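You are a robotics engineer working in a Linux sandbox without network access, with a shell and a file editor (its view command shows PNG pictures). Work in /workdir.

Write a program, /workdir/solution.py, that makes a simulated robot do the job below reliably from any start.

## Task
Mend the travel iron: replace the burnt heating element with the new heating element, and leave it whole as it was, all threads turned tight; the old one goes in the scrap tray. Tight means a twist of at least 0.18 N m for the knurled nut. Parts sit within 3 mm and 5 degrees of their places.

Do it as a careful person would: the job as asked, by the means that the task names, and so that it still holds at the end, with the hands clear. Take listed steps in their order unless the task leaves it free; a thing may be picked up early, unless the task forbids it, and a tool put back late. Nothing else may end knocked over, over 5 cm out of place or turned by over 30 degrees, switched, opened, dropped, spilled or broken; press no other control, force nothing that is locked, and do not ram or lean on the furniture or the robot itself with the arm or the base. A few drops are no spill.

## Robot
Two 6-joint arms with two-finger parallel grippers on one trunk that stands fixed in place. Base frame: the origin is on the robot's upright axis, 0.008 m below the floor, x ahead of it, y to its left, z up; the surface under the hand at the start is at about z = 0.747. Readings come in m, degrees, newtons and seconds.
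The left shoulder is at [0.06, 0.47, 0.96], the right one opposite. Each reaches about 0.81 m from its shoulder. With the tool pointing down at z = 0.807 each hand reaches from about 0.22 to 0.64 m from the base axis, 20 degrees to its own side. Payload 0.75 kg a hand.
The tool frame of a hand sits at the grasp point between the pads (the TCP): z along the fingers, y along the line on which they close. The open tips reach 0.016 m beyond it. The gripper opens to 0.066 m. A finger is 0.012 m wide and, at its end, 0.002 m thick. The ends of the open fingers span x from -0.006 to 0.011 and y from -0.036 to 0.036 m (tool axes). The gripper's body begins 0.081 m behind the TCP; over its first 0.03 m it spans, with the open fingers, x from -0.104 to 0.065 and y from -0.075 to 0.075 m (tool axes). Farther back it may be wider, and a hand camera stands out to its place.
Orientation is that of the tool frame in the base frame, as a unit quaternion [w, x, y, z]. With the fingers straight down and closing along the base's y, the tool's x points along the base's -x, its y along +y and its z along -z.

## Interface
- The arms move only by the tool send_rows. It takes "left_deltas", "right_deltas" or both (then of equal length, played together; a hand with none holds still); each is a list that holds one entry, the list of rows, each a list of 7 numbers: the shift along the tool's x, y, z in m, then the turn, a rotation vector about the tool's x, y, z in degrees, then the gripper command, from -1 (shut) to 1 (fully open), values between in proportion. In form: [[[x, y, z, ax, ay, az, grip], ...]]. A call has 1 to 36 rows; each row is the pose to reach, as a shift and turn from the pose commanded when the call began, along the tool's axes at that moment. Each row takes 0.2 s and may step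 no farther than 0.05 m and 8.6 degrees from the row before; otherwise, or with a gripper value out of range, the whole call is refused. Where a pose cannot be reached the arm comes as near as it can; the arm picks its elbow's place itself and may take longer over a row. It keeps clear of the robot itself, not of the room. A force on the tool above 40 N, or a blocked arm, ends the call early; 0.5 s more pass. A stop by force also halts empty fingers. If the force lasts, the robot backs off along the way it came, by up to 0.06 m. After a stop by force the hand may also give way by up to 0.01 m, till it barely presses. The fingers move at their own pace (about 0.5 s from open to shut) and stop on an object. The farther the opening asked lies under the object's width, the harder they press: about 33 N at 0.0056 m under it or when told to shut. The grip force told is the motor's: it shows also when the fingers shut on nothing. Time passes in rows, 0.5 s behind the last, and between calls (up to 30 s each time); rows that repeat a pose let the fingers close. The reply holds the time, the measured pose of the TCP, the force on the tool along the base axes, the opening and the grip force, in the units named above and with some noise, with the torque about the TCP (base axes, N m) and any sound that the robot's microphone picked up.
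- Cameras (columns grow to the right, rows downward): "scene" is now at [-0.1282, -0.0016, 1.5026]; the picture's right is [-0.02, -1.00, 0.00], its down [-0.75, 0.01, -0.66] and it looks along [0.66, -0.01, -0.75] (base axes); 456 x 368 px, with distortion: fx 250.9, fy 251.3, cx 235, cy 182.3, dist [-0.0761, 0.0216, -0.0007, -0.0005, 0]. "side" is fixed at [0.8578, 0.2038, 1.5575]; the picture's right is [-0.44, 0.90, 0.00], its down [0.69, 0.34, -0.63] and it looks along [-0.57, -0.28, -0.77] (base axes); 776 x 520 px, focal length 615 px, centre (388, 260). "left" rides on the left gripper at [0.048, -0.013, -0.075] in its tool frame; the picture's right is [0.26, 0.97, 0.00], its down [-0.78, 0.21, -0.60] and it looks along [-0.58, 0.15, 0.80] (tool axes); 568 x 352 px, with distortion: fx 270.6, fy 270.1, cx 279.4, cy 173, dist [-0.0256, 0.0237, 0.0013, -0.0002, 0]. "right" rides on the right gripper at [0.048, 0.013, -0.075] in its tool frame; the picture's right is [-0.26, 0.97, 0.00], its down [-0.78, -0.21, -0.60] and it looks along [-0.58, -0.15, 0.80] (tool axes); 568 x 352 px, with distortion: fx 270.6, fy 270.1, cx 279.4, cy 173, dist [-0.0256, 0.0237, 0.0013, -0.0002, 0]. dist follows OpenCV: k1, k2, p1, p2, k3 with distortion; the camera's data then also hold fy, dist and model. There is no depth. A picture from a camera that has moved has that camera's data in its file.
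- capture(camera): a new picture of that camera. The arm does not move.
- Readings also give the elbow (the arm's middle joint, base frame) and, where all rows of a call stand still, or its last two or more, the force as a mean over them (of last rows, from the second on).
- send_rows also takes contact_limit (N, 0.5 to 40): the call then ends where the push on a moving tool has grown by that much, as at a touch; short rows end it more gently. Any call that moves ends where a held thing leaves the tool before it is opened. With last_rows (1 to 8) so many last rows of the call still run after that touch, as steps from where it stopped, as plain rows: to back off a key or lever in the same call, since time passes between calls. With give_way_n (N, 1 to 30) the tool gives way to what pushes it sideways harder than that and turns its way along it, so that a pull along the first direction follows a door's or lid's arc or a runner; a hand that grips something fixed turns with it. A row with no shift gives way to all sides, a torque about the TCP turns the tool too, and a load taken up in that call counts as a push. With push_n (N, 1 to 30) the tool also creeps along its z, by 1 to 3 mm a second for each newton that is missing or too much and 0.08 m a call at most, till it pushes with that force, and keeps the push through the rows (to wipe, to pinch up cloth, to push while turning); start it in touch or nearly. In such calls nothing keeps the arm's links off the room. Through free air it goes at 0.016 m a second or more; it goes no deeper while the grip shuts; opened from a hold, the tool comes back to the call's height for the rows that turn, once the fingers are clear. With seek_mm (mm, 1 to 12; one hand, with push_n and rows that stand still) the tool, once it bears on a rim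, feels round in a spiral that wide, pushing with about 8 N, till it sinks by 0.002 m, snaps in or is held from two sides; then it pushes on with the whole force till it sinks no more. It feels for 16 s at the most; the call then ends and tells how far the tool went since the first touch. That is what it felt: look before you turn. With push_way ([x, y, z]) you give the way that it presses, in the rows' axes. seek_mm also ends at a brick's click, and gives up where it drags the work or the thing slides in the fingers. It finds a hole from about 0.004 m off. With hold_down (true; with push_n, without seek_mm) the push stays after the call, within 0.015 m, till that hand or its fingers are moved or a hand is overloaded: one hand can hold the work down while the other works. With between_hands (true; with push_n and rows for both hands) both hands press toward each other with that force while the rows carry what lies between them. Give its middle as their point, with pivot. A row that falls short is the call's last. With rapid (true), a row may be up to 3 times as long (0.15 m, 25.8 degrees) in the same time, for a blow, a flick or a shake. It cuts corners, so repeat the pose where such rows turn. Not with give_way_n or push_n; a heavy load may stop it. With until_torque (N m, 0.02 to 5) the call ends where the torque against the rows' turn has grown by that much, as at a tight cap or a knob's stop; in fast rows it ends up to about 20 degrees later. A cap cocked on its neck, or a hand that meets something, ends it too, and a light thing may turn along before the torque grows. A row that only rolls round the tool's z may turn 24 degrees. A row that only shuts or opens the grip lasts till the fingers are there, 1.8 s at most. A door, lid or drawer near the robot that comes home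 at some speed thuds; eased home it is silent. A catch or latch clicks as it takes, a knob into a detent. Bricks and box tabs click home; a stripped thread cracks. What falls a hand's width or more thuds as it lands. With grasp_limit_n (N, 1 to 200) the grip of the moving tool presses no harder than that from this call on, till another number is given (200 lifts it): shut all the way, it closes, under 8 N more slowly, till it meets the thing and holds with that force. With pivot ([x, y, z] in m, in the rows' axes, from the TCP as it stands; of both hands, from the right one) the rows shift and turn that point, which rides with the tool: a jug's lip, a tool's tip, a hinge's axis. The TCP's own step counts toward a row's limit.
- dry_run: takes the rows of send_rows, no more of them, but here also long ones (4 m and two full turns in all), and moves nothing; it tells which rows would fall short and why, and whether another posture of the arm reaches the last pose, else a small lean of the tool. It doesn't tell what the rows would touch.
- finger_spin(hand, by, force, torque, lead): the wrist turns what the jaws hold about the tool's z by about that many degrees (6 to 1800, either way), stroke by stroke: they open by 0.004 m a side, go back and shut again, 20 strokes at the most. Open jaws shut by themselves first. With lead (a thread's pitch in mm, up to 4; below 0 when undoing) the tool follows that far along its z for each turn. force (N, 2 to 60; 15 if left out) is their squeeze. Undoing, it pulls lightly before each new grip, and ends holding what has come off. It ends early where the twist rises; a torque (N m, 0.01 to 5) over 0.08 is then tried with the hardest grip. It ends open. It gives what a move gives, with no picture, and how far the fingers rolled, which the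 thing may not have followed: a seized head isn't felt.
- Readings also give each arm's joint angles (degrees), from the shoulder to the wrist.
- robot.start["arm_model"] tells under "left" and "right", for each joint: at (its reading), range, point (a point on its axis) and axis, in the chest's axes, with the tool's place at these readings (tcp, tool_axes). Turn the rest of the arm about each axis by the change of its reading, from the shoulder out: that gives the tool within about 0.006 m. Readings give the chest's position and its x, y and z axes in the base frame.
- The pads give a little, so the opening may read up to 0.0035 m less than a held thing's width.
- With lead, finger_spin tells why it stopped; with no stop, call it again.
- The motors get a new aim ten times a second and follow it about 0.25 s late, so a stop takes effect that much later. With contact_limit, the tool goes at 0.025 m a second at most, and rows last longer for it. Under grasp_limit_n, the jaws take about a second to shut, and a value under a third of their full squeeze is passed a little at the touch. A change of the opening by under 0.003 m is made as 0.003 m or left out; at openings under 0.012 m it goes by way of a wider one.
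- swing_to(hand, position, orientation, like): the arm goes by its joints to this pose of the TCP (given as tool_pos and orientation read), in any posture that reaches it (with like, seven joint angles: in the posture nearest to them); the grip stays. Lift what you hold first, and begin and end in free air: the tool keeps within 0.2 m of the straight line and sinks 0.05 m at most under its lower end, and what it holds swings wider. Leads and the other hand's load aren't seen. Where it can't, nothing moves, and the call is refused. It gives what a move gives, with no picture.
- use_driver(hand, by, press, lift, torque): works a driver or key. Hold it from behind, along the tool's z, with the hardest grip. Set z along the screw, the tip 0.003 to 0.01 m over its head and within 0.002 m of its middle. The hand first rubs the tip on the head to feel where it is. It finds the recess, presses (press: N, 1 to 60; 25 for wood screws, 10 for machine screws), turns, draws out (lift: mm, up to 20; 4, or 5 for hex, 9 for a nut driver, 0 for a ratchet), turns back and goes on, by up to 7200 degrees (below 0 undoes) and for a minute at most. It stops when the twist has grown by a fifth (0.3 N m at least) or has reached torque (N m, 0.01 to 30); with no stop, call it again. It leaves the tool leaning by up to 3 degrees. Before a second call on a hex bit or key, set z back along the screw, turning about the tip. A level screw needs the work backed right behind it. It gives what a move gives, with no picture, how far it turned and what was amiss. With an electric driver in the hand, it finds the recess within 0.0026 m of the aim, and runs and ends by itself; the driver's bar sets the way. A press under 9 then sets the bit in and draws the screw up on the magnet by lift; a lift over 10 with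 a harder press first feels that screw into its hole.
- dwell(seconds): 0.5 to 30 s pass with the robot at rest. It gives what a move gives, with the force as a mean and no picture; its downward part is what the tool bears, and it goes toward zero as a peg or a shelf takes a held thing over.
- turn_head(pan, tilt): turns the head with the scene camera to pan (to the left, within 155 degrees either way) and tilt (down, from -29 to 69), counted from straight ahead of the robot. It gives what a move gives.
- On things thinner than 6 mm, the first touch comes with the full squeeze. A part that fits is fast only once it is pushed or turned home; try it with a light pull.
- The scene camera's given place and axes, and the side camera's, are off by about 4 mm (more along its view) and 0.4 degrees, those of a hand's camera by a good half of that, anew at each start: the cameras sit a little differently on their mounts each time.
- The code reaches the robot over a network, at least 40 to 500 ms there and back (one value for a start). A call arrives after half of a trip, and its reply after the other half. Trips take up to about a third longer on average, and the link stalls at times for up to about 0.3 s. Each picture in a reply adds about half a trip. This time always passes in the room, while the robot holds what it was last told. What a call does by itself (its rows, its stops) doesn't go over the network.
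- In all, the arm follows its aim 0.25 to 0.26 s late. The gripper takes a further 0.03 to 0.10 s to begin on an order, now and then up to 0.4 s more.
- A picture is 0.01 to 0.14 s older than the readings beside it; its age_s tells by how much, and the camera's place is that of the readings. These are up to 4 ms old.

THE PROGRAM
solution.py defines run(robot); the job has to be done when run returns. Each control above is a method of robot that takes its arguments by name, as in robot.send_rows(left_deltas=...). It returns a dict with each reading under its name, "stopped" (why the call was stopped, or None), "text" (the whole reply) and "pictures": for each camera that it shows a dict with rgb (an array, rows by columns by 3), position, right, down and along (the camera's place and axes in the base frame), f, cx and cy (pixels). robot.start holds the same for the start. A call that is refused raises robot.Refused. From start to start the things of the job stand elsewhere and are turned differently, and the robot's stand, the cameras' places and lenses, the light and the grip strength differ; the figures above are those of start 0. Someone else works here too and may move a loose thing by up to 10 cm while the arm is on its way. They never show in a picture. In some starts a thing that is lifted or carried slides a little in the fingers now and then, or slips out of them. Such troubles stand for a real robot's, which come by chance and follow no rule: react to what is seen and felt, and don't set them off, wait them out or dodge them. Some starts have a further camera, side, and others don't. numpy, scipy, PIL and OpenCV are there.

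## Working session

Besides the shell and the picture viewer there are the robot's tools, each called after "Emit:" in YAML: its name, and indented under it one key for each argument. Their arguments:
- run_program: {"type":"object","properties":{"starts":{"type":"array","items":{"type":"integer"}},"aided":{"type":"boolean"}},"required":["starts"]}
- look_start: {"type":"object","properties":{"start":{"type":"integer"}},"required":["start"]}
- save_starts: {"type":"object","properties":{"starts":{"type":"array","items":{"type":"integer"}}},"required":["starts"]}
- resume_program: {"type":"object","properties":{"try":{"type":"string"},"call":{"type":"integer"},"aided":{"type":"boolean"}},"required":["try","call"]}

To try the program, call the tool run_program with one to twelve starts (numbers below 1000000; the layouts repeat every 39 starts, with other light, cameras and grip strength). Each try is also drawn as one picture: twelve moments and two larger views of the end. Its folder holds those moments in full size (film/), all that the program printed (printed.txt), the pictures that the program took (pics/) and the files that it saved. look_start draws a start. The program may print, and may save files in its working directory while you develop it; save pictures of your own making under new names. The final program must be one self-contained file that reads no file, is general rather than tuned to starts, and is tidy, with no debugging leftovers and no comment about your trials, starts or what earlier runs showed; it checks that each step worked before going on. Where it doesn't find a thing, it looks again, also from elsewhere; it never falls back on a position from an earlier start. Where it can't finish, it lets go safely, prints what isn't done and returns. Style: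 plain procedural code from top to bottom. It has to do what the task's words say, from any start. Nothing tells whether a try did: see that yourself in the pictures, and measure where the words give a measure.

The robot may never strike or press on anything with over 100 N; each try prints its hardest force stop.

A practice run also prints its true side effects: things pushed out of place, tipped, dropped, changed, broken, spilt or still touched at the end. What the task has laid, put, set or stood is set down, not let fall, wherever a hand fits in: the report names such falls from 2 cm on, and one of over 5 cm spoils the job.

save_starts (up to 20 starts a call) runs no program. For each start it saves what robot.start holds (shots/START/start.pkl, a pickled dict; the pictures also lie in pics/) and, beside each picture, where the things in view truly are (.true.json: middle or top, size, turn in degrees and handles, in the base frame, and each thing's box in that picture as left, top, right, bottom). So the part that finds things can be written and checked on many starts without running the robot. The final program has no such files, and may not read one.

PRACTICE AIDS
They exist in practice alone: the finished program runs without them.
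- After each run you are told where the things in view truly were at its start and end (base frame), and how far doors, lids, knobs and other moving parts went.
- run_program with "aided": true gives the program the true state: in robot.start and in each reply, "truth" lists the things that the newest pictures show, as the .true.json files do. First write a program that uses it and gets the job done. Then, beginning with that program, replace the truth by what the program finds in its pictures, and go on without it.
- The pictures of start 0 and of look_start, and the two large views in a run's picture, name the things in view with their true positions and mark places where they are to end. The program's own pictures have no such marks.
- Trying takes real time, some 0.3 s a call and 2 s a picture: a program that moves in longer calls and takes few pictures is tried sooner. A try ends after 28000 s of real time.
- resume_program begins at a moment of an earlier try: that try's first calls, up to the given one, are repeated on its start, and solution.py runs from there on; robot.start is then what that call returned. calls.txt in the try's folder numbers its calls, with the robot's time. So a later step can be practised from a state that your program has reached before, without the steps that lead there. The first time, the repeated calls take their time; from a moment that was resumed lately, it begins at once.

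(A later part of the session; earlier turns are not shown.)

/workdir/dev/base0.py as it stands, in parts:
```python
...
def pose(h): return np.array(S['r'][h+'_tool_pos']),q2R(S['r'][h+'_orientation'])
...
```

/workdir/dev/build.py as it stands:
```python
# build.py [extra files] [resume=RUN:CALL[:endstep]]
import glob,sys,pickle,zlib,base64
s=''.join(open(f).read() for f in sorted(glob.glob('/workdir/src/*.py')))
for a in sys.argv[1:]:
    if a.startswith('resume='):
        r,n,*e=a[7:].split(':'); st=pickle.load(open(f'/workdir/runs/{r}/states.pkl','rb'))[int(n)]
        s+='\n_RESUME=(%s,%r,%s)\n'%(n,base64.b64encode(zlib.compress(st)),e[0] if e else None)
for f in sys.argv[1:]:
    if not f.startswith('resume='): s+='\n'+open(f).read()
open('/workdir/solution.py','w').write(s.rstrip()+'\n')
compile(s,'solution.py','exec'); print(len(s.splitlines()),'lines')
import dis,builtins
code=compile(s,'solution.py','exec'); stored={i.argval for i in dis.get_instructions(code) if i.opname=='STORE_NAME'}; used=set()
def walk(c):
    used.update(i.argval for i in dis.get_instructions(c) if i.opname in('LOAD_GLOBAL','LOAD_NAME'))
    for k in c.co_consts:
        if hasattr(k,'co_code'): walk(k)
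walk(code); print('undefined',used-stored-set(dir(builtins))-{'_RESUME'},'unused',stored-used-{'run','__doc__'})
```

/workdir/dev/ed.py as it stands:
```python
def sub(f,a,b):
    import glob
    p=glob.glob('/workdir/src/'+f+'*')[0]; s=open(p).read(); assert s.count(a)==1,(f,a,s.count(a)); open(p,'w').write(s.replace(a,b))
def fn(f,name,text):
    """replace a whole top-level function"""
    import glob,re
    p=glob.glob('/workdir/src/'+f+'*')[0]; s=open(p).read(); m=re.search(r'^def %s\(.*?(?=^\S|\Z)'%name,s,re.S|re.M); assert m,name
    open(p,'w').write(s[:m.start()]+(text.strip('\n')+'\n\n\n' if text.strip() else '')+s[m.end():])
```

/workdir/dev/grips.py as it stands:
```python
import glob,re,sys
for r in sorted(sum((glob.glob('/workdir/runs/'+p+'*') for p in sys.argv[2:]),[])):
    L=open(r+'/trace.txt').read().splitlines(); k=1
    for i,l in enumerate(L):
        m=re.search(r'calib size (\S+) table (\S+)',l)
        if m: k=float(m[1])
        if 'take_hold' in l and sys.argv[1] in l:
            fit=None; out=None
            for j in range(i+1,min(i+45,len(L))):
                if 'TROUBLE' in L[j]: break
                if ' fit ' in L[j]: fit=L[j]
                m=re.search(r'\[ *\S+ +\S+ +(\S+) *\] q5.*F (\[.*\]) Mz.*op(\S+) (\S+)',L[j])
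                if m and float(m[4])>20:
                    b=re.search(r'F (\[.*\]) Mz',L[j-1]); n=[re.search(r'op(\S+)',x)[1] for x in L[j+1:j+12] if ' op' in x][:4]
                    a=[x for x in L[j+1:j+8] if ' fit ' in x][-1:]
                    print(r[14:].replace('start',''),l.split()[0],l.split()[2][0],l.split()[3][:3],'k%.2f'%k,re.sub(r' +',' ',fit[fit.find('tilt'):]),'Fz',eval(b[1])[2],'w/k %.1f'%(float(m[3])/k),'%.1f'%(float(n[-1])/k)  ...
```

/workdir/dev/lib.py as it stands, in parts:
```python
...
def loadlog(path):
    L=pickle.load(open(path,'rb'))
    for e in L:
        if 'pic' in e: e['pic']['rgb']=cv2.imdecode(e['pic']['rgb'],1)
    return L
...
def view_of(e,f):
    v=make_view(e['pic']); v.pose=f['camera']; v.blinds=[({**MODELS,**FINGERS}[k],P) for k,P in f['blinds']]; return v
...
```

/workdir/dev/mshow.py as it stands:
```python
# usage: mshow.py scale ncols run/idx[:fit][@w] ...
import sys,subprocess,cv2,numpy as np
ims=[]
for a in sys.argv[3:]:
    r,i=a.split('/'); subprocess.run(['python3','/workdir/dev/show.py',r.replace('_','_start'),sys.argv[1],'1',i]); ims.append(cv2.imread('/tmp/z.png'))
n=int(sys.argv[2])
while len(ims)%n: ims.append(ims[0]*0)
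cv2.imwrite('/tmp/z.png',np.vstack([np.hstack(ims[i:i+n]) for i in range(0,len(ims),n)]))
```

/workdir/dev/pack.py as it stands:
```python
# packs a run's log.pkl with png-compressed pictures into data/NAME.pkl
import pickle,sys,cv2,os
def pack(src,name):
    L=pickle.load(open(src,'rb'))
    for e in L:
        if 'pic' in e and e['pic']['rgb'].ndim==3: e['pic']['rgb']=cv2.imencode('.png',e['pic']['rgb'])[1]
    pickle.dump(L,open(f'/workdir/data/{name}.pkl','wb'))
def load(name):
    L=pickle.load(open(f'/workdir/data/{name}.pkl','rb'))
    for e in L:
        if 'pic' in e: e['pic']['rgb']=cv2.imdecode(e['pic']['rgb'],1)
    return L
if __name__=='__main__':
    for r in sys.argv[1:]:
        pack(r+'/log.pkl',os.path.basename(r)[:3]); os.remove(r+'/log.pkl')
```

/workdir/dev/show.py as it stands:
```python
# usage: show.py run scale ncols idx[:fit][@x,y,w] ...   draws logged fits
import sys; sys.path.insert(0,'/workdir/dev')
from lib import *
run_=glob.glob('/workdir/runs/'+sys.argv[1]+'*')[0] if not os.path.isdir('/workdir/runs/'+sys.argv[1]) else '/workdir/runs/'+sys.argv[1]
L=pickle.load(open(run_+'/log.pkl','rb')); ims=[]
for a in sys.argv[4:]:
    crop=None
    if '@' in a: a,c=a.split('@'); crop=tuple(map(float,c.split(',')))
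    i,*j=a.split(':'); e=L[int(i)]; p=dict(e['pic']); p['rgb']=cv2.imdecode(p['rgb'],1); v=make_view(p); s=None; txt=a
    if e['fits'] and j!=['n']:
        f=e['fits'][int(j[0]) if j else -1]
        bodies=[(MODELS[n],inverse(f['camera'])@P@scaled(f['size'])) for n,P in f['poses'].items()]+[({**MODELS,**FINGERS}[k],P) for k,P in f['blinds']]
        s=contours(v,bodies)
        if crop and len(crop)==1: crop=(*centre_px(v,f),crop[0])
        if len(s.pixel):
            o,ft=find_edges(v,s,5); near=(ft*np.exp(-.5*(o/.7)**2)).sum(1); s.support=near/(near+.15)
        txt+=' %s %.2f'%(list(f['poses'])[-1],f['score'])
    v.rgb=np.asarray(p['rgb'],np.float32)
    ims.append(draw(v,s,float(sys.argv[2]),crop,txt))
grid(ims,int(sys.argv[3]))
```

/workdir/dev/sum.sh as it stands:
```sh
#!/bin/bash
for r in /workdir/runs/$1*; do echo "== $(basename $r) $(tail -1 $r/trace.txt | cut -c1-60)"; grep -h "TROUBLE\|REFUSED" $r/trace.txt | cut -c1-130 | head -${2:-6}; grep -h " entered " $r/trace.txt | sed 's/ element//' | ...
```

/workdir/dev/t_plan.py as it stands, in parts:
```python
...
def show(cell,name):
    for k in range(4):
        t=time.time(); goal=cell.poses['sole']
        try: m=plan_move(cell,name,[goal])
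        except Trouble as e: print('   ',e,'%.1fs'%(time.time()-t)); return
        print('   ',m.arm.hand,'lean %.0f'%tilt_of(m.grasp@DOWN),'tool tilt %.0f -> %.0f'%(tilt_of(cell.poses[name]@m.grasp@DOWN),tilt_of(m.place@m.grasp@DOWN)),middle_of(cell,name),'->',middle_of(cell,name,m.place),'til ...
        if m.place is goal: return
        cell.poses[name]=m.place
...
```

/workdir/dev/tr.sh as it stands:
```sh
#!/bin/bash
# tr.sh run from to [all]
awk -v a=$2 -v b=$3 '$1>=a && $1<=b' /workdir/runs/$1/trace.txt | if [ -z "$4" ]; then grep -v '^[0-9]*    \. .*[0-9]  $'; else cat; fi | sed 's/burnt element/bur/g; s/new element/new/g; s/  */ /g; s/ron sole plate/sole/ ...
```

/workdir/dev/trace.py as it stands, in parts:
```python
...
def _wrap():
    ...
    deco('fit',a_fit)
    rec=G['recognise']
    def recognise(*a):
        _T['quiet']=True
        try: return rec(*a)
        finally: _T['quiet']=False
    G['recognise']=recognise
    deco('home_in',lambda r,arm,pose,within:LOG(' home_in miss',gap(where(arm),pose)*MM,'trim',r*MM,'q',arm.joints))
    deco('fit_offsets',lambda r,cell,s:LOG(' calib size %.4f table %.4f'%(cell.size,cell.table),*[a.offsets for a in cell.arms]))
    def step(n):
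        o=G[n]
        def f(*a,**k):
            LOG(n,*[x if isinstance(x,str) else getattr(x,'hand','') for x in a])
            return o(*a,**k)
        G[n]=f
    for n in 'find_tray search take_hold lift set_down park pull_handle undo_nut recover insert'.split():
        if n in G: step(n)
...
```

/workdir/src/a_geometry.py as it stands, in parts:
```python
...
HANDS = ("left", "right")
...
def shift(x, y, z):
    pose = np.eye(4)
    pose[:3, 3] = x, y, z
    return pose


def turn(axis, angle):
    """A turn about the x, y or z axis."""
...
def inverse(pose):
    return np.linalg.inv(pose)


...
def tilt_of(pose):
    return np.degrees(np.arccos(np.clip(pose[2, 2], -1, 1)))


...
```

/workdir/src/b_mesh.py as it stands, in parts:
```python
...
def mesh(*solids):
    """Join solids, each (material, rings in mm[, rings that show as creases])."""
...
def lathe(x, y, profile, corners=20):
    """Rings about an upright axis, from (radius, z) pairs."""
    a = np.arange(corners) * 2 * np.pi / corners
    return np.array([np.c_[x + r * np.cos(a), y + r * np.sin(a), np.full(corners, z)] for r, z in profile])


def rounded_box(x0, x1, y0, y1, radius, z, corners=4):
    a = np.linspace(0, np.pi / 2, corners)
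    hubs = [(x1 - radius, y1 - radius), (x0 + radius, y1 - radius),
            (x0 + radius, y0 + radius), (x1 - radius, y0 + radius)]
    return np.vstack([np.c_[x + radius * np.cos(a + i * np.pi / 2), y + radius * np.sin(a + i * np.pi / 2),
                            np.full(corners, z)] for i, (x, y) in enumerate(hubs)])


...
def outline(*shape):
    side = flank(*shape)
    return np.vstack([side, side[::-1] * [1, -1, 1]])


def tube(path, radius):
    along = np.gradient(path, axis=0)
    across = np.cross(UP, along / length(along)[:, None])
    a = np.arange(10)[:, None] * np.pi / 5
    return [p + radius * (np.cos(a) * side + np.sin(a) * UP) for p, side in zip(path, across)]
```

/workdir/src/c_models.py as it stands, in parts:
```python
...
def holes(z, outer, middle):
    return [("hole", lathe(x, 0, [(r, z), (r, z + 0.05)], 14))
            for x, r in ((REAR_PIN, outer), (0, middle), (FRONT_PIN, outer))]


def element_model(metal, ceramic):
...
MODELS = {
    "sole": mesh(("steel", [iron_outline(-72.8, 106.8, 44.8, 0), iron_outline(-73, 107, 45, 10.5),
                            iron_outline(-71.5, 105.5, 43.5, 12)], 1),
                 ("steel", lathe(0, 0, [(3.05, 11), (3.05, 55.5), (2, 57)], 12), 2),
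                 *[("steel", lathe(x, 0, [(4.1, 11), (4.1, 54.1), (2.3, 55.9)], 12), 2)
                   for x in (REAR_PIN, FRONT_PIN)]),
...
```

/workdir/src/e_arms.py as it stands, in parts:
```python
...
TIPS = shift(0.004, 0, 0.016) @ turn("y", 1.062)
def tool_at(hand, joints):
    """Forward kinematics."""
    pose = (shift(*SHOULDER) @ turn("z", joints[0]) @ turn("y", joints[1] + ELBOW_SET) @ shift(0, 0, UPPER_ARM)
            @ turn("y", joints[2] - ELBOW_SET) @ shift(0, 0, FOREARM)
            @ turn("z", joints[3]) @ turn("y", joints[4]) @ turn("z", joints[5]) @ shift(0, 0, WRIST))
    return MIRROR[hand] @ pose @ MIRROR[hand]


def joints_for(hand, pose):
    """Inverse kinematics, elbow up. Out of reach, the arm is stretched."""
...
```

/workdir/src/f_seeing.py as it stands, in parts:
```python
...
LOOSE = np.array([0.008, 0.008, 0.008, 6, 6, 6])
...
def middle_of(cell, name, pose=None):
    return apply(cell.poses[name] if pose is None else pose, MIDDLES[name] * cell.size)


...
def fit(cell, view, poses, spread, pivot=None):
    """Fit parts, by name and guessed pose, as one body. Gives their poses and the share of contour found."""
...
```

```bash
cd /workdir && python3 dev/mshow.py 1 2 030_12/51:0@480 030_12/51:n@480 029_1/42:0@480 030_11/42:0@480; dev/tr.sh 030_start12 268 302 all | cut -c1-130
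```

```text
269 . l t654 [372.2 314. 975.7] q5 -0.2 F [-6.1, 3.4, -1.0] Mz -0.04 op65.8 0.0 
270 . swing l t655 [371.8 313. 975.7] q5 -0.2 F [-7.3, 3.6, -1.5] Mz -0.02 op65.8 0.1 
271 take_hold left bur 
272 . l t660 [401.7 142.6 827.3] q5 -29.2 F [-6.5, 5.6, 1.6] Mz 0.0 op65.8 0.0 
273 . swing l t661 [401.7 142.6 827.3] q5 -29.2 F [-5.8, 6.6, 1.3] Mz -0.05 op65.8 0.1 
274 fit 47 sole+bur 0.61 [-1.2 1.3 -0.2 0. 0. 0.3] tilt0.2 ERR [-11.3 5.9 2.7] 0 t0
275 . l t664 [410.6 116.4 802. ] q5 -26.9 F [-7.5, 7.9, 1.9] Mz 0.06 op65.8 0.0 
276 . l t666 [410.5 116.7 789. ] q5 -26.9 F [-2.0, 2.4, 2.0] Mz -0.08 op65.8 0.1 
277 . l t668 [414.4 115.2 792.9] q5 -27.5 F [1.2, -0.9, 4.0] Mz -0.03 op65.8 0.1 
278 . l t670 [410.7 116.2 789. ] q5 -27.0 F [-3.5, 4.2, 3.1] Mz 0.01 op65.8 0.1 
279 . l t673 [413.5 117.3 791.4] q5 -27.7 F [0.7, -1.3, 4.2] Mz -0.07 op65.8 0.1 
280 . l t675 [414.2 116.3 791.7] q5 -26.6 F [0.7, -1.0, 4.0] Mz -0.03 op65.8 0.1 
281 . l t677 [411.8 115.1 790.1] q5 -27.6 F [-0.7, 1.1, 2.4] Mz 0.02 op65.8 0.1 
282 . l t680 [413.8 115.9 791.1] q5 -26.7 F [1.5, 0.1, 4.1] Mz 0.0 op65.8 0.1 
283 . l t682 [412. 115.1 790.7] q5 -27.3 F [0.9, 0.8, 3.3] Mz 0.01 op65.8 0.1 
284 . l t685 [413. 116.3 790.8] q5 -27.1 F [1.5, -0.6, 3.8] Mz 0.0 op65.8 0.1 
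284 home_in miss [-0.6 -0.2 -0.2 0.1 0.1 0. ] trim [ 0.2 -0. 0.1 0. 0. 0. ] q [ 42.8 39.1 84.5 7.2 52.6 -27.2]
285 . l t687 [413.4 116. 772.9] q5 -27.5 F [1.4, -2.1, 3.0] Mz -0.05 op65.8 0.1 
286 . l t688 [413.6 115.9 772.7] q5 -27.6 F [2.3, -3.7, 7.3] Mz -0.15 op54.0 32.9 
286 lift left bur
287 . l t692 [410.4 117.6 827.6] q5 -27.1 F [1.0, -0.5, -7.6] Mz -0.01 op54.0 32.7 
288 fit 48 bur 0.55 [-0.7 0.8 -0.2 -0.2 -0.1 -0. ] tilt0.6 ERR [-12.5 7.8 3.3] 1 t1
288 fit 48 bur 0.57 [-0.2 -0.1 -0.8 0.1 -0.2 -0.1] tilt0.7 ERR [-12. 6.9 2.6] 1 t1
289 . l t697 [449.9 180.6 904.7] q5 12.6 F [-0.2, 0.0, -6.2] Mz 0.0 op47.0 32.8 
290 . swing l t698 [449.9 180.6 904.7] q5 12.6 F [-0.9, 0.4, -6.8] Mz 0.0 op47.0 32.4 
291 bare in tray 8.935411490213907e-05
291 set_down left 
292 . l t703 [460.5 220. 879.4] q5 -15.2 F [-3.1, 1.0, -1.2] Mz 0.05 op0.0 25.3 STOP stopped in row 11 (left hand): the held thing
292 TROUBLE stopped in row 11 (left hand): the held thing left the tool; the commanded pose is now the measured one
292 recover 
293 . l t705 [460. 220.3 879.3] q5 -15.2 F [-5.6, 3.2, -0.7] Mz 0.04 op20.0 0.0 
294 . l t707 [457.8 220.9 935.7] q5 -15.4 F [1.3, -1.0, -6.2] Mz 0.02 op20.0 0.0 
295 . l t709 [458.2 220.7 936.6] q5 -15.4 F [4.2, -2.6, -2.6] Mz -0.03 op65.3 0.0 
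295 search bur
296 . swing l t710 [458.7 220.4 938. ] q5 -15.4 F [0.7, -1.7, -5.7] Mz 0.02 op65.3 0.0 
297 . l t713 [347.2 245.1 976.9] q5 -0.1 F [6.6, -4.0, 0.2] Mz -0.02 op65.3 0.0 
298 . swing l t714 [345.7 246.4 977. ] q5 -0.1 F [8.3, -5.4, -0.1] Mz -0.04 op65.3 0.0 
299 candidate 0.09 0.00 [470.5 212.6 875.4]
299 candidate 0.47 0.74 [408. 206.3 764.7]
299 candidate 0.47 0.74 [407.8 206.3 764.6]
299 candidate 0.34 0.51 [379.2 229.4 826.7]
299 candidate 0.33 0.51 [378.5 229.6 826.6]
299 candidate 0.23 0.49 [398.5 222.4 735.9]
299 candidate 0.23 0.46 [391.4 224.2 765.6]
299 candidate 0.26 0.50 [379.5 227.8 732.4]
299 candidate 0.24 0.48 [375.5 231. 748.2]
299 candidate 0.33 0.58 [403.9 210.4 754.7]
299 candidate 0.26 0.59 [397.6 215.4 769.7]
300 . l t720 [361.7 214.7 883.7] q5 -2.9 F [-0.7, 2.5, 2.5] Mz -0.01 op65.3 0.0 
301 . swing l t721 [360.3 213.1 883. ] q5 -2.9 F [-1.9, 1.8, 1.7] Mz 0.01 op65.3 0.1 
302 fit 51 bur 0.43 [ 2.2 -2.3 -5.5 3.1 0.4 -0.2] tilt0.7 ERR [-11.1 5. 7.2] -0 t168
302 recover 
302 search burTraceback (most recent call last):
  File "/workdir/dev/show.py", line 19, in <module>
    ims.append(draw(v,s,float(sys.argv[2]),crop,txt))
               ~~~~^^^^^^^^^^^^^^^^^^^^^^^^^^^^^^^^^
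  File "/workdir/dev/lib.py", line 14, in draw
    H,W=view.rgb.shape[:2]; x,y,w=crop or (W/2,H/2,W); ow,oh=int(568*k),int(352*k); z=ow/w
                            ^^^^^
ValueError: not enough values to unpack (expected 3, got 1)
```

View /tmp/z.png

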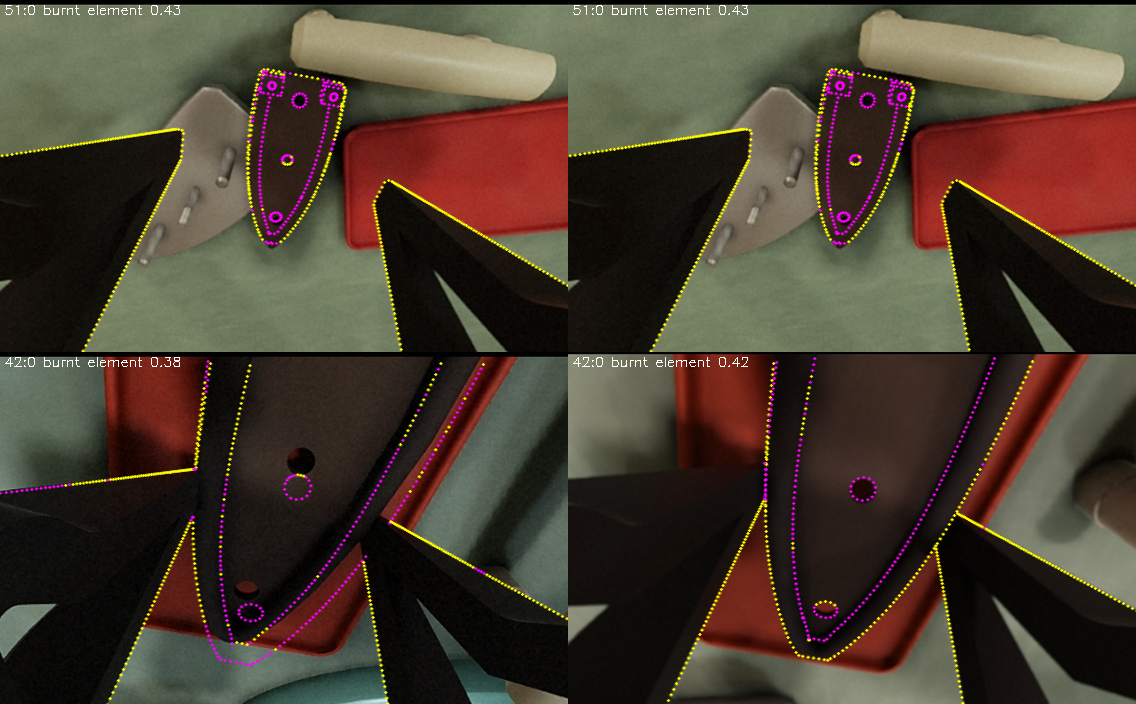

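```bash
cd /workdir && cat > /tmp/t.py <<'E'
import sys; sys.path.insert(0,'/workdir/dev')
from lib import *
import lib
rows=[]
variants=[element_model("soot","soot")]
m=element_model("soot","soot")
def em(metal,tubec,ceramic):
    plate = [outline(-57.8, 81.9, 29.5, z, -28.5, 2.57, 0.089, 3.5, 2.6) for z in (12.1, 15.6)]
    rim = tube(outline(-47.6, 72.2, 24.2, 19.4, -21.4, 2.4, 0.063, 5, 0)[1:-1], 4.1)
    blocks = [(ceramic, [rounded_box(-57.3, -46.6, y - 6.4, y + 6.4, 0.5, z, 2) for z in (15.6, 24.4)], 1) for y in (-19.1, 19.1)]
    contacts = [("brass", lathe(-51.9, y, [(2.1, 24.4), (2.1, 25.5)], 10)) for y in (-19.1, 19.1)]
    return mesh((metal, plate), (tubec, rim), *blocks, *contacts, *holes(15.6, 4.6, 3.8))
variants+= [em("soot","black","soot"),em("soot","black","black")]
for r in sorted(glob.glob('/workdir/runs/029*')+glob.glob('/workdir/runs/030*')):
    for i,e in enumerate(loadlog(r+'/log.pkl')):
        fs=[f for f in e['fits'] if 'burnt element' in f['poses'] and 'hood' not in f['poses'] and not f['quiet']]
        if not fs: continue
        f=max(fs,key=lambda f:f['score']); v=view_of(e,f); cell=Record(size=f['size'],stack=[],poses={})
        out=[]
        for m in variants:
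            lib.MODELS['burnt element']=m
            out.append(fit(cell,v,f['poses'],LOOSE/4)[1])
        rows.append([len(f['poses'])]+out)
rows=np.array(rows)
for n in(1,2): print(n,np.percentile(rows[rows[:,0]==n,1:],[0,10,50,90],axis=0).T)
E
python3 /tmp/t.py; grep -n "CONVINCING" src/*; for r in runs/029* runs/030*; do grep -h " fit [0-9]* new element " $r/trace.txt | awk '{if($6>m[$3])m[$3]=$6}END{for(k in m)print m[k]}'; done | sort | head -12 | tr '\n' ' '
```

```text
1 [[0.275 0.428 0.553 0.615]
 [0.276 0.369 0.533 0.6  ]
 [0.28  0.352 0.533 0.585]]
2 [[0.611 0.615 0.628 0.654]
 [0.595 0.612 0.628 0.66 ]
 [0.57  0.58  0.628 0.661]]
src/f_seeing.py:10:CONVINCING = 0.45
src/f_seeing.py:71:    return share > plain_share + (0.2 if name == "nut" and plain_share > CONVINCING else 0.07)
src/f_seeing.py:80:    view.shows_load = share > CONVINCING
src/f_seeing.py:100:    if share < CONVINCING:
src/f_seeing.py:110:    if share < CONVINCING:
src/i_finding.py:84:        if share > CONVINCING and colour > 0.27:
0.16 0.18 0.46 0.47 0.50 0.50 0.52 0.53 0.54 0.54 0.56 0.56 
```

```bash
cd /workdir && cat > /tmp/e1.py <<'E'
import sys; sys.path.insert(0,'/workdir/dev')
from ed import *
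sub('f','CONVINCING = 0.45\n','''# The share of its contours that a part must show. Soot hides the inner ones.
CONVINCING = {**dict.fromkeys(MODELS, 0.45), "burnt element": 0.38}
''')
sub('f','plain_share > CONVINCING','plain_share > CONVINCING[name]')
sub('f','view.shows_load = share > CONVINCING','view.shows_load = share > CONVINCING[name]')
sub('f','''    if share < CONVINCING:
        raise lose''','''    if share < CONVINCING[name]:
        raise lose''')
sub('f','''    if share < CONVINCING:
        cell.stack''','''    if share < CONVINCING[name]:
        cell.stack''')
sub('i','share > CONVINCING and','share > CONVINCING[names[0]] and')
E
python3 /tmp/e1.py && python3 dev/build.py dev/trace.py && python3 - <<'E'
import sys; sys.path.insert(0,'/workdir/dev')
from lib import *
j=np.array([50,40,70,1,70,-150.])
for h in HANDS:
    for a in (90,180,300): print(joints_for(h,tool_at(h,j)@TIPS@turn('z',a)@inverse(TIPS)))
E
```

```text
1642 lines
undefined set() unused set()
[ 50.     40.     70.     -0.548  69.618 120.544]
[50.    40.001 69.999 -0.144 68.165 30.408]
[ 50.     40.     70.      1.568  69.081 -90.207]
[ 50.     40.     69.999   1.418  68.55  -60.158]
[50.    40.001 69.999 -0.144 68.165 30.408]
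[ 50.     40.     70.     -0.13   70.004 150.395]
```

Emit:
run_program:
  starts: [11,12,15,16]
  aided: true

```text
start 11: the program crashed; ended at 158 s after 53 calls; force stops 0; side effects: none; picture: runs/032_start11/film.png
truly, at the start (base frame, m): travel iron sole plate middle [0.329, 0.021, 0.758], turned -71.0 degrees; new heating element middle [0.441, -0.238, 0.747], turned 50.0 degrees; travel iron hood middle [0.329, 0.021, 0.758], turned -71.0 degrees; knurled nut middle [0.324, 0.037, 0.777], turned 80.0 degrees; travel iron handle middle [0.325, 0.033, 0.802], turned -71.0 degrees; scrap top [0.416, 0.298, 0.737], turned -117.0 degrees; scrap tray middle [0.416, 0.298, 0.737], turned -117.0 degrees; spares tray middle [0.365, -0.298, 0.737], turned -89.0 degrees
truly, at the end (base frame, m): travel iron sole plate middle [0.329, 0.021, 0.758], turned -71.0 degrees; new heating element middle [0.441, -0.238, 0.747], turned 50.0 degrees; travel iron hood middle [0.329, 0.021, 0.758], turned -71.0 degrees; knurled nut middle [0.324, 0.037, 0.777], turned 80.0 degrees; travel iron handle middle [0.325, 0.033, 0.802], turned -71.0 degrees; scrap top [0.416, 0.298, 0.737], turned -117.0 degrees; scrap tray middle [0.416, 0.298, 0.737], turned -117.0 degrees; spares tray middle [0.365, -0.298, 0.737], turned -89.0 degrees
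Traceback (most recent call last):
  File "solution.py", line 1638, in run
    try: o(_Robot(robot))
         ~^^^^^^^^^^^^^^^
  File "solution.py", line 1551, in run
    if not persist(cell, *step):
           ~~~~~~~^^^^^^^^^^^^^
  File "solution.py", line 1541, in persist
    step(cell, name)
    ~~~~^^^^^^^^^^^^
  File "solution.py", line 1623, in f
    try: return o(cell,name)
                ~^^^^^^^^^^^
  File "solution.py", line 1011, in calibrate
    fit_offsets(cell, sightings, [])
    ~~~~~~~~~~~^^^^^^^^^^^^^^^^^^^^^
  File "solution.py", line 1594, in f
    r=o(*a,**k); after(r,*a,**k); return r
                 ~~~~~^^^^^^^^^^
TypeError: _wrap.<locals>.<lambda>() takes 3 positional arguments but 4 were given

start 12: the program crashed; ended at 179 s after 53 calls; force stops 0; side effects: none; picture: runs/032_start12/film.png
truly, at the start (base frame, m): travel iron sole plate middle [0.427, 0.105, 0.767], turned -69.0 degrees; new heating element middle [0.407, -0.312, 0.76], turned -153.0 degrees; travel iron hood middle [0.427, 0.105, 0.768], turned -69.0 degrees; knurled nut middle [0.421, 0.12, 0.787], turned -168.0 degrees; travel iron handle middle [0.422, 0.116, 0.812], turned -69.0 degrees; scrap top [0.485, 0.328, 0.745], turned -105.0 degrees; scrap tray middle [0.485, 0.328, 0.746], turned -105.0 degrees; spares tray middle [0.446, -0.227, 0.747], turned -83.0 degrees
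truly, at the end (base frame, m): travel iron sole plate middle [0.427, 0.105, 0.767], turned -69.0 degrees; new heating element middle [0.407, -0.312, 0.76], turned -153.0 degrees; travel iron hood middle [0.427, 0.105, 0.768], turned -69.0 degrees; knurled nut middle [0.421, 0.12, 0.787], turned -168.0 degrees; travel iron handle middle [0.422, 0.116, 0.812], turned -69.0 degrees; scrap top [0.485, 0.328, 0.745], turned -105.0 degrees; scrap tray middle [0.485, 0.328, 0.746], turned -105.0 degrees
Traceback (most recent call last):
  File "solution.py", line 1638, in run
    try: o(_Robot(robot))
         ~^^^^^^^^^^^^^^^
  File "solution.py", line 1551, in run
    if not persist(cell, *step):
           ~~~~~~~^^^^^^^^^^^^^
  File "solution.py", line 1541, in persist
    step(cell, name)
    ~~~~^^^^^^^^^^^^
  File "solution.py", line 1623, in f
    try: return o(cell,name)
                ~^^^^^^^^^^^
  File "solution.py", line 1011, in calibrate
    fit_offsets(cell, sightings, [])
    ~~~~~~~~~~~^^^^^^^^^^^^^^^^^^^^^
  File "solution.py", line 1594, in f
    r=o(*a,**k); after(r,*a,**k); return r
                 ~~~~~^^^^^^^^^^
TypeError: _wrap.<locals>.<lambda>() takes 3 positional arguments but 4 were given

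start 15: the program crashed; ended at 151 s after 51 calls; force stops 0; side effects: none; picture: runs/032_start15/film.png
truly, at the start (base frame, m): travel iron sole plate middle [0.345, -0.022, 0.761], turned -136.0 degrees; new heating element middle [0.302, -0.25, 0.752], turned 80.0 degrees; travel iron hood middle [0.345, -0.022, 0.762], turned -136.0 degrees; knurled nut middle [0.357, -0.01, 0.782], turned 48.0 degrees; travel iron handle middle [0.354, -0.013, 0.808], turned -136.0 degrees; scrap top [0.562, 0.244, 0.738], turned -92.0 degrees; spares tray middle [0.347, -0.3, 0.739], turned -113.0 degrees; scrap tray middle [0.562, 0.244, 0.739], turned -92.0 degrees
truly, at the end (base frame, m): travel iron sole plate middle [0.345, -0.022, 0.761], turned -136.0 degrees; new heating element middle [0.302, -0.25, 0.752], turned 80.0 degrees; travel iron hood middle [0.345, -0.022, 0.762], turned -136.0 degrees; knurled nut middle [0.357, -0.01, 0.782], turned 48.0 degrees; travel iron handle middle [0.354, -0.013, 0.808], turned -136.0 degrees; scrap top [0.562, 0.244, 0.738], turned -92.0 degrees; spares tray middle [0.347, -0.3, 0.739], turned -113.0 degrees
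Traceback (most recent call last):
  File "solution.py", line 1638, in run
    try: o(_Robot(robot))
         ~^^^^^^^^^^^^^^^
  File "solution.py", line 1551, in run
    if not persist(cell, *step):
           ~~~~~~~^^^^^^^^^^^^^
  File "solution.py", line 1541, in persist
    step(cell, name)
    ~~~~^^^^^^^^^^^^
  File "solution.py", line 1623, in f
    try: return o(cell,name)
                ~^^^^^^^^^^^
  File "solution.py", line 1011, in calibrate
    fit_offsets(cell, sightings, [])
    ~~~~~~~~~~~^^^^^^^^^^^^^^^^^^^^^
  File "solution.py", line 1594, in f
    r=o(*a,**k); after(r,*a,**k); return r
                 ~~~~~^^^^^^^^^^
TypeError: _wrap.<locals>.<lambda>() takes 3 positional arguments but 4 were given

start 16: the program crashed; ended at 156 s after 55 calls; force stops 0; side effects: none; picture: runs/032_start16/film.png
truly, at the start (base frame, m): travel iron sole plate middle [0.384, 0.155, 0.771], turned -97.0 degrees; new heating element middle [0.333, -0.074, 0.762], turned 96.0 degrees; travel iron hood middle [0.384, 0.155, 0.772], turned -97.0 degrees; knurled nut middle [0.386, 0.172, 0.791], turned 75.0 degrees; travel iron handle middle [0.386, 0.167, 0.817], turned -97.0 degrees; scrap top [0.24, 0.377, 0.748], turned -113.0 degrees; spares tray middle [0.277, -0.123, 0.749], turned -89.0 degrees; scrap tray middle [0.24, 0.377, 0.749], turned -113.0 degrees; small orange t-shirt middle [0.47, 0.736, 0.778], its own corners (two of the hem, then the upper outer ends) [[0.388, 0.717, 0.749], [0.455, 0.738, 0.748], [0.52, 0.634, 0.747], [0.409, 0.807, 0.747]], the middle of its top edge [0.548, 0.713, 0.751], 20% lying open; ironing tub middle [0.555, 0.728, 0.781], turned -87.0 degrees
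truly, at the end (base frame, m): travel iron sole plate middle [0.384, 0.155, 0.771], turned -97.0 degrees; new heating element middle [0.333, -0.074, 0.762], turned 96.0 degrees; travel iron hood middle [0.384, 0.155, 0.772], turned -97.0 degrees; knurled nut middle [0.386, 0.172, 0.791], turned 75.0 degrees; travel iron handle middle [0.386, 0.167, 0.817], turned -97.0 degrees; scrap top [0.24, 0.377, 0.748], turned -113.0 degrees; scrap tray middle [0.24, 0.377, 0.749], turned -113.0 degrees
Traceback (most recent call last):
  File "solution.py", line 1638, in run
    try: o(_Robot(robot))
         ~^^^^^^^^^^^^^^^
  File "solution.py", line 1551, in run
    if not persist(cell, *step):
           ~~~~~~~^^^^^^^^^^^^^
  File "solution.py", line 1541, in persist
    step(cell, name)
    ~~~~^^^^^^^^^^^^
  File "solution.py", line 1623, in f
    try: return o(cell,name)
                ~^^^^^^^^^^^
  File "solution.py", line 1011, in calibrate
    fit_offsets(cell, sightings, [])
    ~~~~~~~~~~~^^^^^^^^^^^^^^^^^^^^^
  File "solution.py", line 1594, in f
    r=o(*a,**k); after(r,*a,**k); return r
                 ~~~~~^^^^^^^^^^
TypeError: _wrap.<locals>.<lambda>() takes 3 positional arguments but 4 were given
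```

```bash
cd /workdir && sed -i 's/lambda r,cell,s:LOG/lambda r,cell,*s:LOG/' dev/trace.py && python3 dev/build.py dev/trace.py
```

```text
1642 lines
undefined set() unused set()
```

Emit:
run_program:
  starts: [12,15]
  aided: true

```text
start 12: the program ran to its end; ended at 1307 s after 543 calls; force stops 0; side effects: none; picture: runs/033_start12/film.png
truly, at the start (base frame, m): travel iron sole plate middle [0.427, 0.105, 0.767], turned -69.0 degrees; new heating element middle [0.407, -0.312, 0.76], turned -153.0 degrees; travel iron hood middle [0.427, 0.105, 0.768], turned -69.0 degrees; knurled nut middle [0.421, 0.12, 0.787], turned -168.0 degrees; travel iron handle middle [0.422, 0.116, 0.812], turned -69.0 degrees; scrap top [0.485, 0.328, 0.745], turned -105.0 degrees; scrap tray middle [0.485, 0.328, 0.746], turned -105.0 degrees; spares tray middle [0.446, -0.227, 0.747], turned -83.0 degrees
truly, at the end (base frame, m): travel iron sole plate middle [0.418, 0.111, 0.767], turned -70.0 degrees; new heating element middle [0.417, 0.115, 0.758], turned -70.0 degrees; travel iron hood middle [0.418, 0.111, 0.768], turned -70.0 degrees; knurled nut middle [0.412, 0.127, 0.786], turned 35.0 degrees; travel iron handle middle [0.414, 0.123, 0.812], turned -70.0 degrees; burnt heating element middle [0.484, 0.328, 0.752], turned -104.0 degrees; scrap top [0.488, 0.327, 0.745], turned -105.0 degrees; scrap tray middle [0.488, 0.327, 0.746], turned -105.0 degrees
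While fitting the new element: the fingers met something on their way to the new element
The nut is tight: 0.38 N m at the wrist.
The iron is mended.

start 15: the program ran to its end; ended at 1050 s after 503 calls; force stops 0; side effects: none; picture: runs/033_start15/film.png
truly, at the start (base frame, m): travel iron sole plate middle [0.345, -0.022, 0.761], turned -136.0 degrees; new heating element middle [0.302, -0.25, 0.752], turned 80.0 degrees; travel iron hood middle [0.345, -0.022, 0.762], turned -136.0 degrees; knurled nut middle [0.357, -0.01, 0.782], turned 48.0 degrees; travel iron handle middle [0.354, -0.013, 0.808], turned -136.0 degrees; scrap top [0.562, 0.244, 0.738], turned -92.0 degrees; spares tray middle [0.347, -0.3, 0.739], turned -113.0 degrees; scrap tray middle [0.562, 0.244, 0.739], turned -92.0 degrees
truly, at the end (base frame, m): travel iron sole plate middle [0.343, -0.019, 0.761], turned -137.0 degrees; new heating element middle [0.347, -0.015, 0.751], turned -137.0 degrees; travel iron hood middle [0.344, -0.019, 0.762], turned -137.0 degrees; knurled nut middle [0.356, -0.007, 0.782], turned -77.0 degrees; travel iron handle middle [0.353, -0.01, 0.808], turned -137.0 degrees; burnt heating element middle [0.561, 0.241, 0.745], turned -92.0 degrees; scrap top [0.564, 0.243, 0.738], turned -92.0 degrees; spares tray middle [0.347, -0.3, 0.739], turned -113.0 degrees
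The nut is tight: 0.42 N m at the wrist.
The iron is mended.
```

```bash
cd /workdir && dev/sum.sh 033; grep -h "calib size" runs/033*/trace.txt; python3 dev/grips.py element 033; n=$(grep TROUBLE runs/033_start12/trace.txt | head -1 | cut -d' ' -f1); dev/tr.sh 033_start12 $((n-6)) $((n+28)) all | cut -c1-130; grep -c "left the tool" runs/033*/trace.txt
```

```text
== 033_start12 543 END wall 1197 cpu 74 pics 81
289 TROUBLE the fingers met something on their way to the new element
new0 hood0 nut0 handle0 
== 033_start15 503 END wall 1041 cpu 70 pics 71
new0 hood0 nut0 handle0 
54  calib size 0.9727 table 0.7387 [ 1.8  0.4 -0.5 -6.9  4.   5.7] [ 1.   0.3 -0.7 -0.9  0.9 -0.7]
76  calib size 0.9715 table 0.7411 [ 1.7  0.2 -0.5 -6.9  4.2  5.7] [ 1.   0.3 -1.  -0.9  1.  -0.8]
51  calib size 1.0157 table 0.7369 [-2.4 -0.6 -0.2  4.8  2.7  0.8] [-0.2 -0.2 -0.7  1.3  0.5  3.2]
74  calib size 1.0173 table 0.7338 [-2.4 -0.5  0.1  4.8  2.3  0.8] [-0.2 -0.1 -0.5  1.3  0.1  3.2]
033_12 257 l bur k0.97 tilt0.2 ERR [-9.3 6.6 3.1] 1 t0 Fz 7.2 w/k 54.8 54.8 [ 0. -0.2 0.5 0.2 0.1 0. ]
033_12 295 r new k0.97 tilt1.0 ERR [1. 7.1 2. ] 1 t0 Fz 10.4 w/k 55.1 55.1 [0.1 0.2 0.2 0.4 0.3 0.2]
033_12 322 l new k0.97 tilt0.1 ERR [-9.5 5.1 2.9] 1 t0 Fz 11.4 w/k 55.6 55.6 [-0. 0.1 -0. -0. -0. 0. ]
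033_15 255 l bur k1.02 tilt0.1 ERR [1.2 3. 1.8] 1 t0 Fz 7.3 w/k 55.2 55.2 [ 0.2 0.5 0.9 0. -0.4 0.2]
033_15 282 r new k1.02 tilt0.3 ERR [2. 2.7 2. ] 1 t0 Fz 3.3 w/k 55.2 55.2 [ 0.3 -0.1 -0.5 0.4 -0. -0.3]
283 . swing l t736 [ 316.7 571.5 1029.7] q5 -5.8 F [-4.9, -2.7, -3.2] Mz -0.01 op66.0 0.1 
284 . r t740 [ 385.4 -322.3 819.7] q5 -3.4 F [-6.0, -3.1, 2.2] Mz -0.01 op66.0 0.1 
285 . swing r t741 [ 385.8 -321.4 819.9] q5 -3.4 F [-4.1, -2.0, 2.6] Mz 0.0 op66.0 0.0 
286 fit 42 new 0.58 [ 3.4 -0.1 -5.1 -0.2 -2.3 0.6] tilt2.4 ERR [ 5.4 7.1 -5.4] 2 t0
287 . r t744 [ 416.5 -308.4 791. ] q5 -1.7 F [-6.3, -2.7, 1.7] Mz -0.01 op66.0 0.0 
288 . r t746 [ 416.2 -308.8 779.3] q5 -1.4 F [1.7, 1.2, 3.2] Mz -0.03 op66.0 0.0 
288 home_in miss [-0.9 0.2 -1.1 -0. 0.4 0.2] trim [0. 0. 0. 0. 0. 0.] q [ 24.5 25.2 114.1 -0.5 36.8 -1.3]
289 . r t748 [ 416.7 -308.5 769.9] q5 -2.4 F [-11.1, -6.1, 28.5] Mz 0.27 op65.8 0.0 
289 TROUBLE the fingers met something on their way to the new
289 recover 
289 search new
290 . r t752 [ 295.9 -328.7 965.4] q5 6.8 F [0.5, 1.0, -4.6] Mz 0.03 op66.0 0.1 
291 . swing r t753 [ 295.7 -328.9 966.3] q5 6.8 F [1.2, 0.5, -5.5] Mz 0.0 op66.0 0.0 
292 candidate 0.65 0.57 [ 410.8 -304.1 753.3]
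292 candidate 0.65 0.56 [ 411.1 -304.2 752.7]
292 candidate 0.64 0.58 [ 410. -304.2 754.9]
292 candidate 0.33 0.51 [ 438.8 -294.2 737.6]
292 candidate 0.33 0.48 [ 414.4 -301.2 770.9]
292 candidate 0.17 0.23 [ 422. -345.1 766.2]
292 candidate 0.19 0.21 [ 404. -353.8 791.5]
292 candidate 0.28 0.26 [ 421.5 -263.7 753.4]
292 candidate 0.27 0.28 [ 407.9 -271.2 777.1]
292 candidate 0.65 0.57 [ 409.5 -304.2 756.2]
292 candidate 0.65 0.57 [ 408.6 -304.3 758.2]
293 . r t759 [ 350.3 -320.1 865.8] q5 3.2 F [-5.2, -2.2, 2.5] Mz 0.0 op66.0 0.1 
294 . swing r t760 [ 350.4 -320. 864.9] q5 3.2 F [-6.2, -3.1, 1.6] Mz 0.0 op66.0 0.2 
295 fit 44 new 0.64 [-1.7 -0.5 6.4 -0. 3.3 0.1] tilt0.3 ERR [ 2.1 7.4 -0.3] 1 t0
295 STEP 7 put_on new
295 take_hold right new 
296 . r t764 [ 385.6 -321.9 820.9] q5 -3.0 F [-5.9, -1.8, 2.4] Mz 0.08 op66.0 0.0 
297 . swing r t765 [ 386. -321.8 819.9] q5 -3.0 F [-5.1, -2.2, 2.2] Mz 0.04 op66.0 0.1 
298 fit 45 new 0.67 [-1.1 -0.3 2.3 -1.2 0.6 -0.2] tilt1.0 ERR [1. 7.1 2. ] 1 t0
299 . r t768 [ 412.6 -308.2 798. ] q5 -1.1 F [-5.9, -3.7, 2.3] Mz -0.05 op66.0 0.1 
300 . r t770 [ 412.9 -308.3 786.5] q5 -0.8 F [0.4, 0.0, 4.6] Mz -0.04 op66.0 0.1 
301 . r t772 [ 410.6 -306.7 784.5] q5 -1.7 F [0.3, -0.6, 4.3] Mz 0.05 op66.0 0.1 
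302 . r t774 [ 411.2 -309.2 785.4] q5 -0.3 F [-0.2, -0.1, 3.6] Mz -0.06 op66.0 0.1 
303 . r t777 [ 411.9 -308.1 785.5] q5 -1.4 F [1.7, 1.4, 4.0] Mz 0.09 op66.0 0.0 
303 home_in miss [-0.6 -0.1 -0.3 -0.2 0.2 -0.1] trim [-0.9 -0.3 -0.7 0. 0.1 0.1] q [ 24.7 25.2 112.3 0.1 41.7 -1.3]
304 . r t779 [ 411.8 -308.3 769.7] q5 -1.6 F [-1.4, -1.0, 10.4] Mz -0.05 op66.0 0.2 
305 . r t780 [ 411.1 -306.3 769.6] q5 -1.5 F [0.7, 0.4, 14.2] Mz 0.06 op53.5 33.2 
305 lift right new
306 . r t783 [ 410.4 -308. 795.5] q5 -1.5 F [3.3, 1.4, -7.6] Mz 0.04 op53.5 32.6 
307 fit 46 new 0.65 [ 0.1 0.2 0.1 0. -0.1 0.3] tilt1.4 ERR [0.7 6.1 2. ] 1 t1
307 fit 46 new 0.66 [0.1 0.2 0.2 0.4 0.3 0.2] tilt1.4 ERR [0.7 6.1 2.2] 1 t1
307 set_down right 
308 . r t789 [290. -31.7 778.9] q5 -16.8 F [-4.1, -8.8, -0.3] Mz 0.01 op53.5 32.5 
309 . swing r t790 [290.5 -31.1 778.3] q5 -16.8 F [-4.5, -8.7, 0.7] Mz -0.02 op53.5 33.1 
310 fit 47 new 0.66 [ 0. 0. 0. -0. 0. -0.1] tilt0.3 ERR [-5.6 6.4 3.4] 1 t1
310 fit 47 new 0.66 [ 0.1 0. 0.1 0. 0.5 -0.1] tilt0.5 ERR [-5.5 6.4 3.5] 1 t1
311 . r t793 [290. -29.2 758.3] q5 -17.5 F [0.0, -0.2, 2.0] Mz 0.04 op53.5 33.1 
312 . r t794 [289.8 -29. 756.5] q5 -17.5 F [1.6, 0.9, 4.3] Mz 0.03 op53.5 32.3 
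313 . r t796 [289.9 -28.6 756.5] q5 -17.4 F [-1.1, -2.0, 6.8] Mz -0.02 op53.5 32.9 
314 . r t798 [289.3 -28.6 756.6] q5 -17.5 F [-2.1, -3.6, -0.2] Mz 0.02 op66.0 0.1 
315 . r t801 [289.6 -30.4 814.6] q5 -17.4 F [0.4, 1.0, -6.2] Mz -0.05 op66.0 0.0 
316 . r t802 [289.6 -30.4 814.6] q5 -17.4 F [-0.2, 0.7, -6.7] Mz -0.04 op66.0 0.1 
317 fit 48 new 0.71 [ 0.5 -0.3 -1.4 -0. 0.4 0.1] tilt0.6 ERR [-6.3 5.8 1.7] 1 t0
317 fit 48 new 0.71 [ 0.5 -0.3 -0. 0. 0. 0.2] tilt0.0 ERR [-6.3 5.8 1.6] 1 t0
runs/033_start12/trace.txt:0
runs/033_start15/trace.txt:0
```

```bash
cd /workdir && cat > /tmp/t.py <<'E'
import sys; sys.path.insert(0,'/workdir/dev')
from lib import *
np.set_printoptions(precision=2)
for r in sorted(glob.glob('/workdir/runs/029*')+glob.glob('/workdir/runs/03[013]*')):
    for i,e in enumerate(loadlog(r+'/log.pkl')):
        fs=[f for f in e['fits'] if list(f['poses'])==['new element'] and not f['quiet'] and f['spread'][2]==0.008]
        if not fs: continue
        f=fs[0]; v=view_of(e,f); cell=Record(size=f['size'],stack=[],poses={}); n='new element'
        ray=v.pose[:3,3]-middle_of(cell,n,f['guess'][n]); ray/=ray[2]
        t=[t for t in e['truth'] if 'new' in t['name']]
        if not t: continue
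        out=[]
        for h in (0,0.007,-0.007,0.014):
            p,s=fit(cell,v,{n:shift(*ray*h)@(f['guess'][n] if h==0 else p0[n])},LOOSE)
            if h==0: p0=p
            out.append((s,(middle_of(cell,n,p[n])-t[0]['centre'])[2]*1e3,tilt_of(p[n])-t[0]['tilt']))
        out=np.array(out)
        if np.ptp(out[:,1])>2.5: print(r[14:],i,' | '.join('%.2f %.1f %.0f'%tuple(o) for o in out),'->','%.1f'%out[out[:,0].argmax(),1])
E
python3 /tmp/t.py | tail -40
```

```text
029_start3 14 0.58 -3.8 -0 | 0.59 -4.3 1 | 0.59 -4.7 1 | 0.63 0.8 -2 -> 0.8
029_start4 50 0.61 -5.7 4 | 0.62 -5.8 5 | 0.57 -14.6 8 | 0.62 -5.7 5 -> -5.7
029_start4 52 0.74 -0.5 1 | 0.74 -0.5 1 | 0.64 -7.2 6 | 0.74 -0.5 1 -> -0.5
029_start5 50 0.59 -3.8 4 | 0.59 -4.1 5 | 0.56 -11.8 8 | 0.60 -4.0 5 -> -4.0
029_start7 45 0.47 -21.8 13 | 0.57 -15.8 6 | 0.54 -22.3 15 | 0.58 -15.0 5 -> -15.0
029_start7 46 0.58 -9.9 3 | 0.60 -5.1 0 | 0.60 -5.2 0 | 0.60 -5.1 0 -> -5.1
030_start11 55 0.18 2.4 -165 | 0.16 17.9 -167 | 0.17 -2.6 -162 | 0.16 22.4 -169 -> 2.4
030_start15 44 0.56 -5.2 4 | 0.56 -5.3 4 | 0.55 -5.6 4 | 0.70 4.6 1 -> 4.6
030_start15 49 0.71 6.8 1 | 0.71 6.9 1 | 0.55 0.3 3 | 0.71 6.9 1 -> 6.9
030_start15 51 0.68 7.1 1 | 0.68 7.1 1 | 0.48 -15.3 10 | 0.68 7.1 1 -> 7.1
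030_start16 15 0.59 1.9 1 | 0.59 2.0 1 | 0.55 -3.9 3 | 0.59 2.1 2 -> 2.0
031_start16 14 0.55 -3.7 5 | 0.55 -3.6 4 | 0.55 -4.0 4 | 0.58 2.9 1 -> 2.9
033_start12 42 0.58 -5.4 2 | 0.58 -5.4 2 | 0.58 -5.5 2 | 0.67 1.9 1 -> 1.9
033_start15 44 0.69 2.0 0 | 0.69 2.0 0 | 0.52 -7.2 4 | 0.69 2.0 0 -> 2.0
```

```bash
cd /workdir && python3 dev/mshow.py 1 2 029_4/50:0@420 029_7/46:0@420 029_7/45:0@420 033_12/42:0@420
```

```text
(no output)
```

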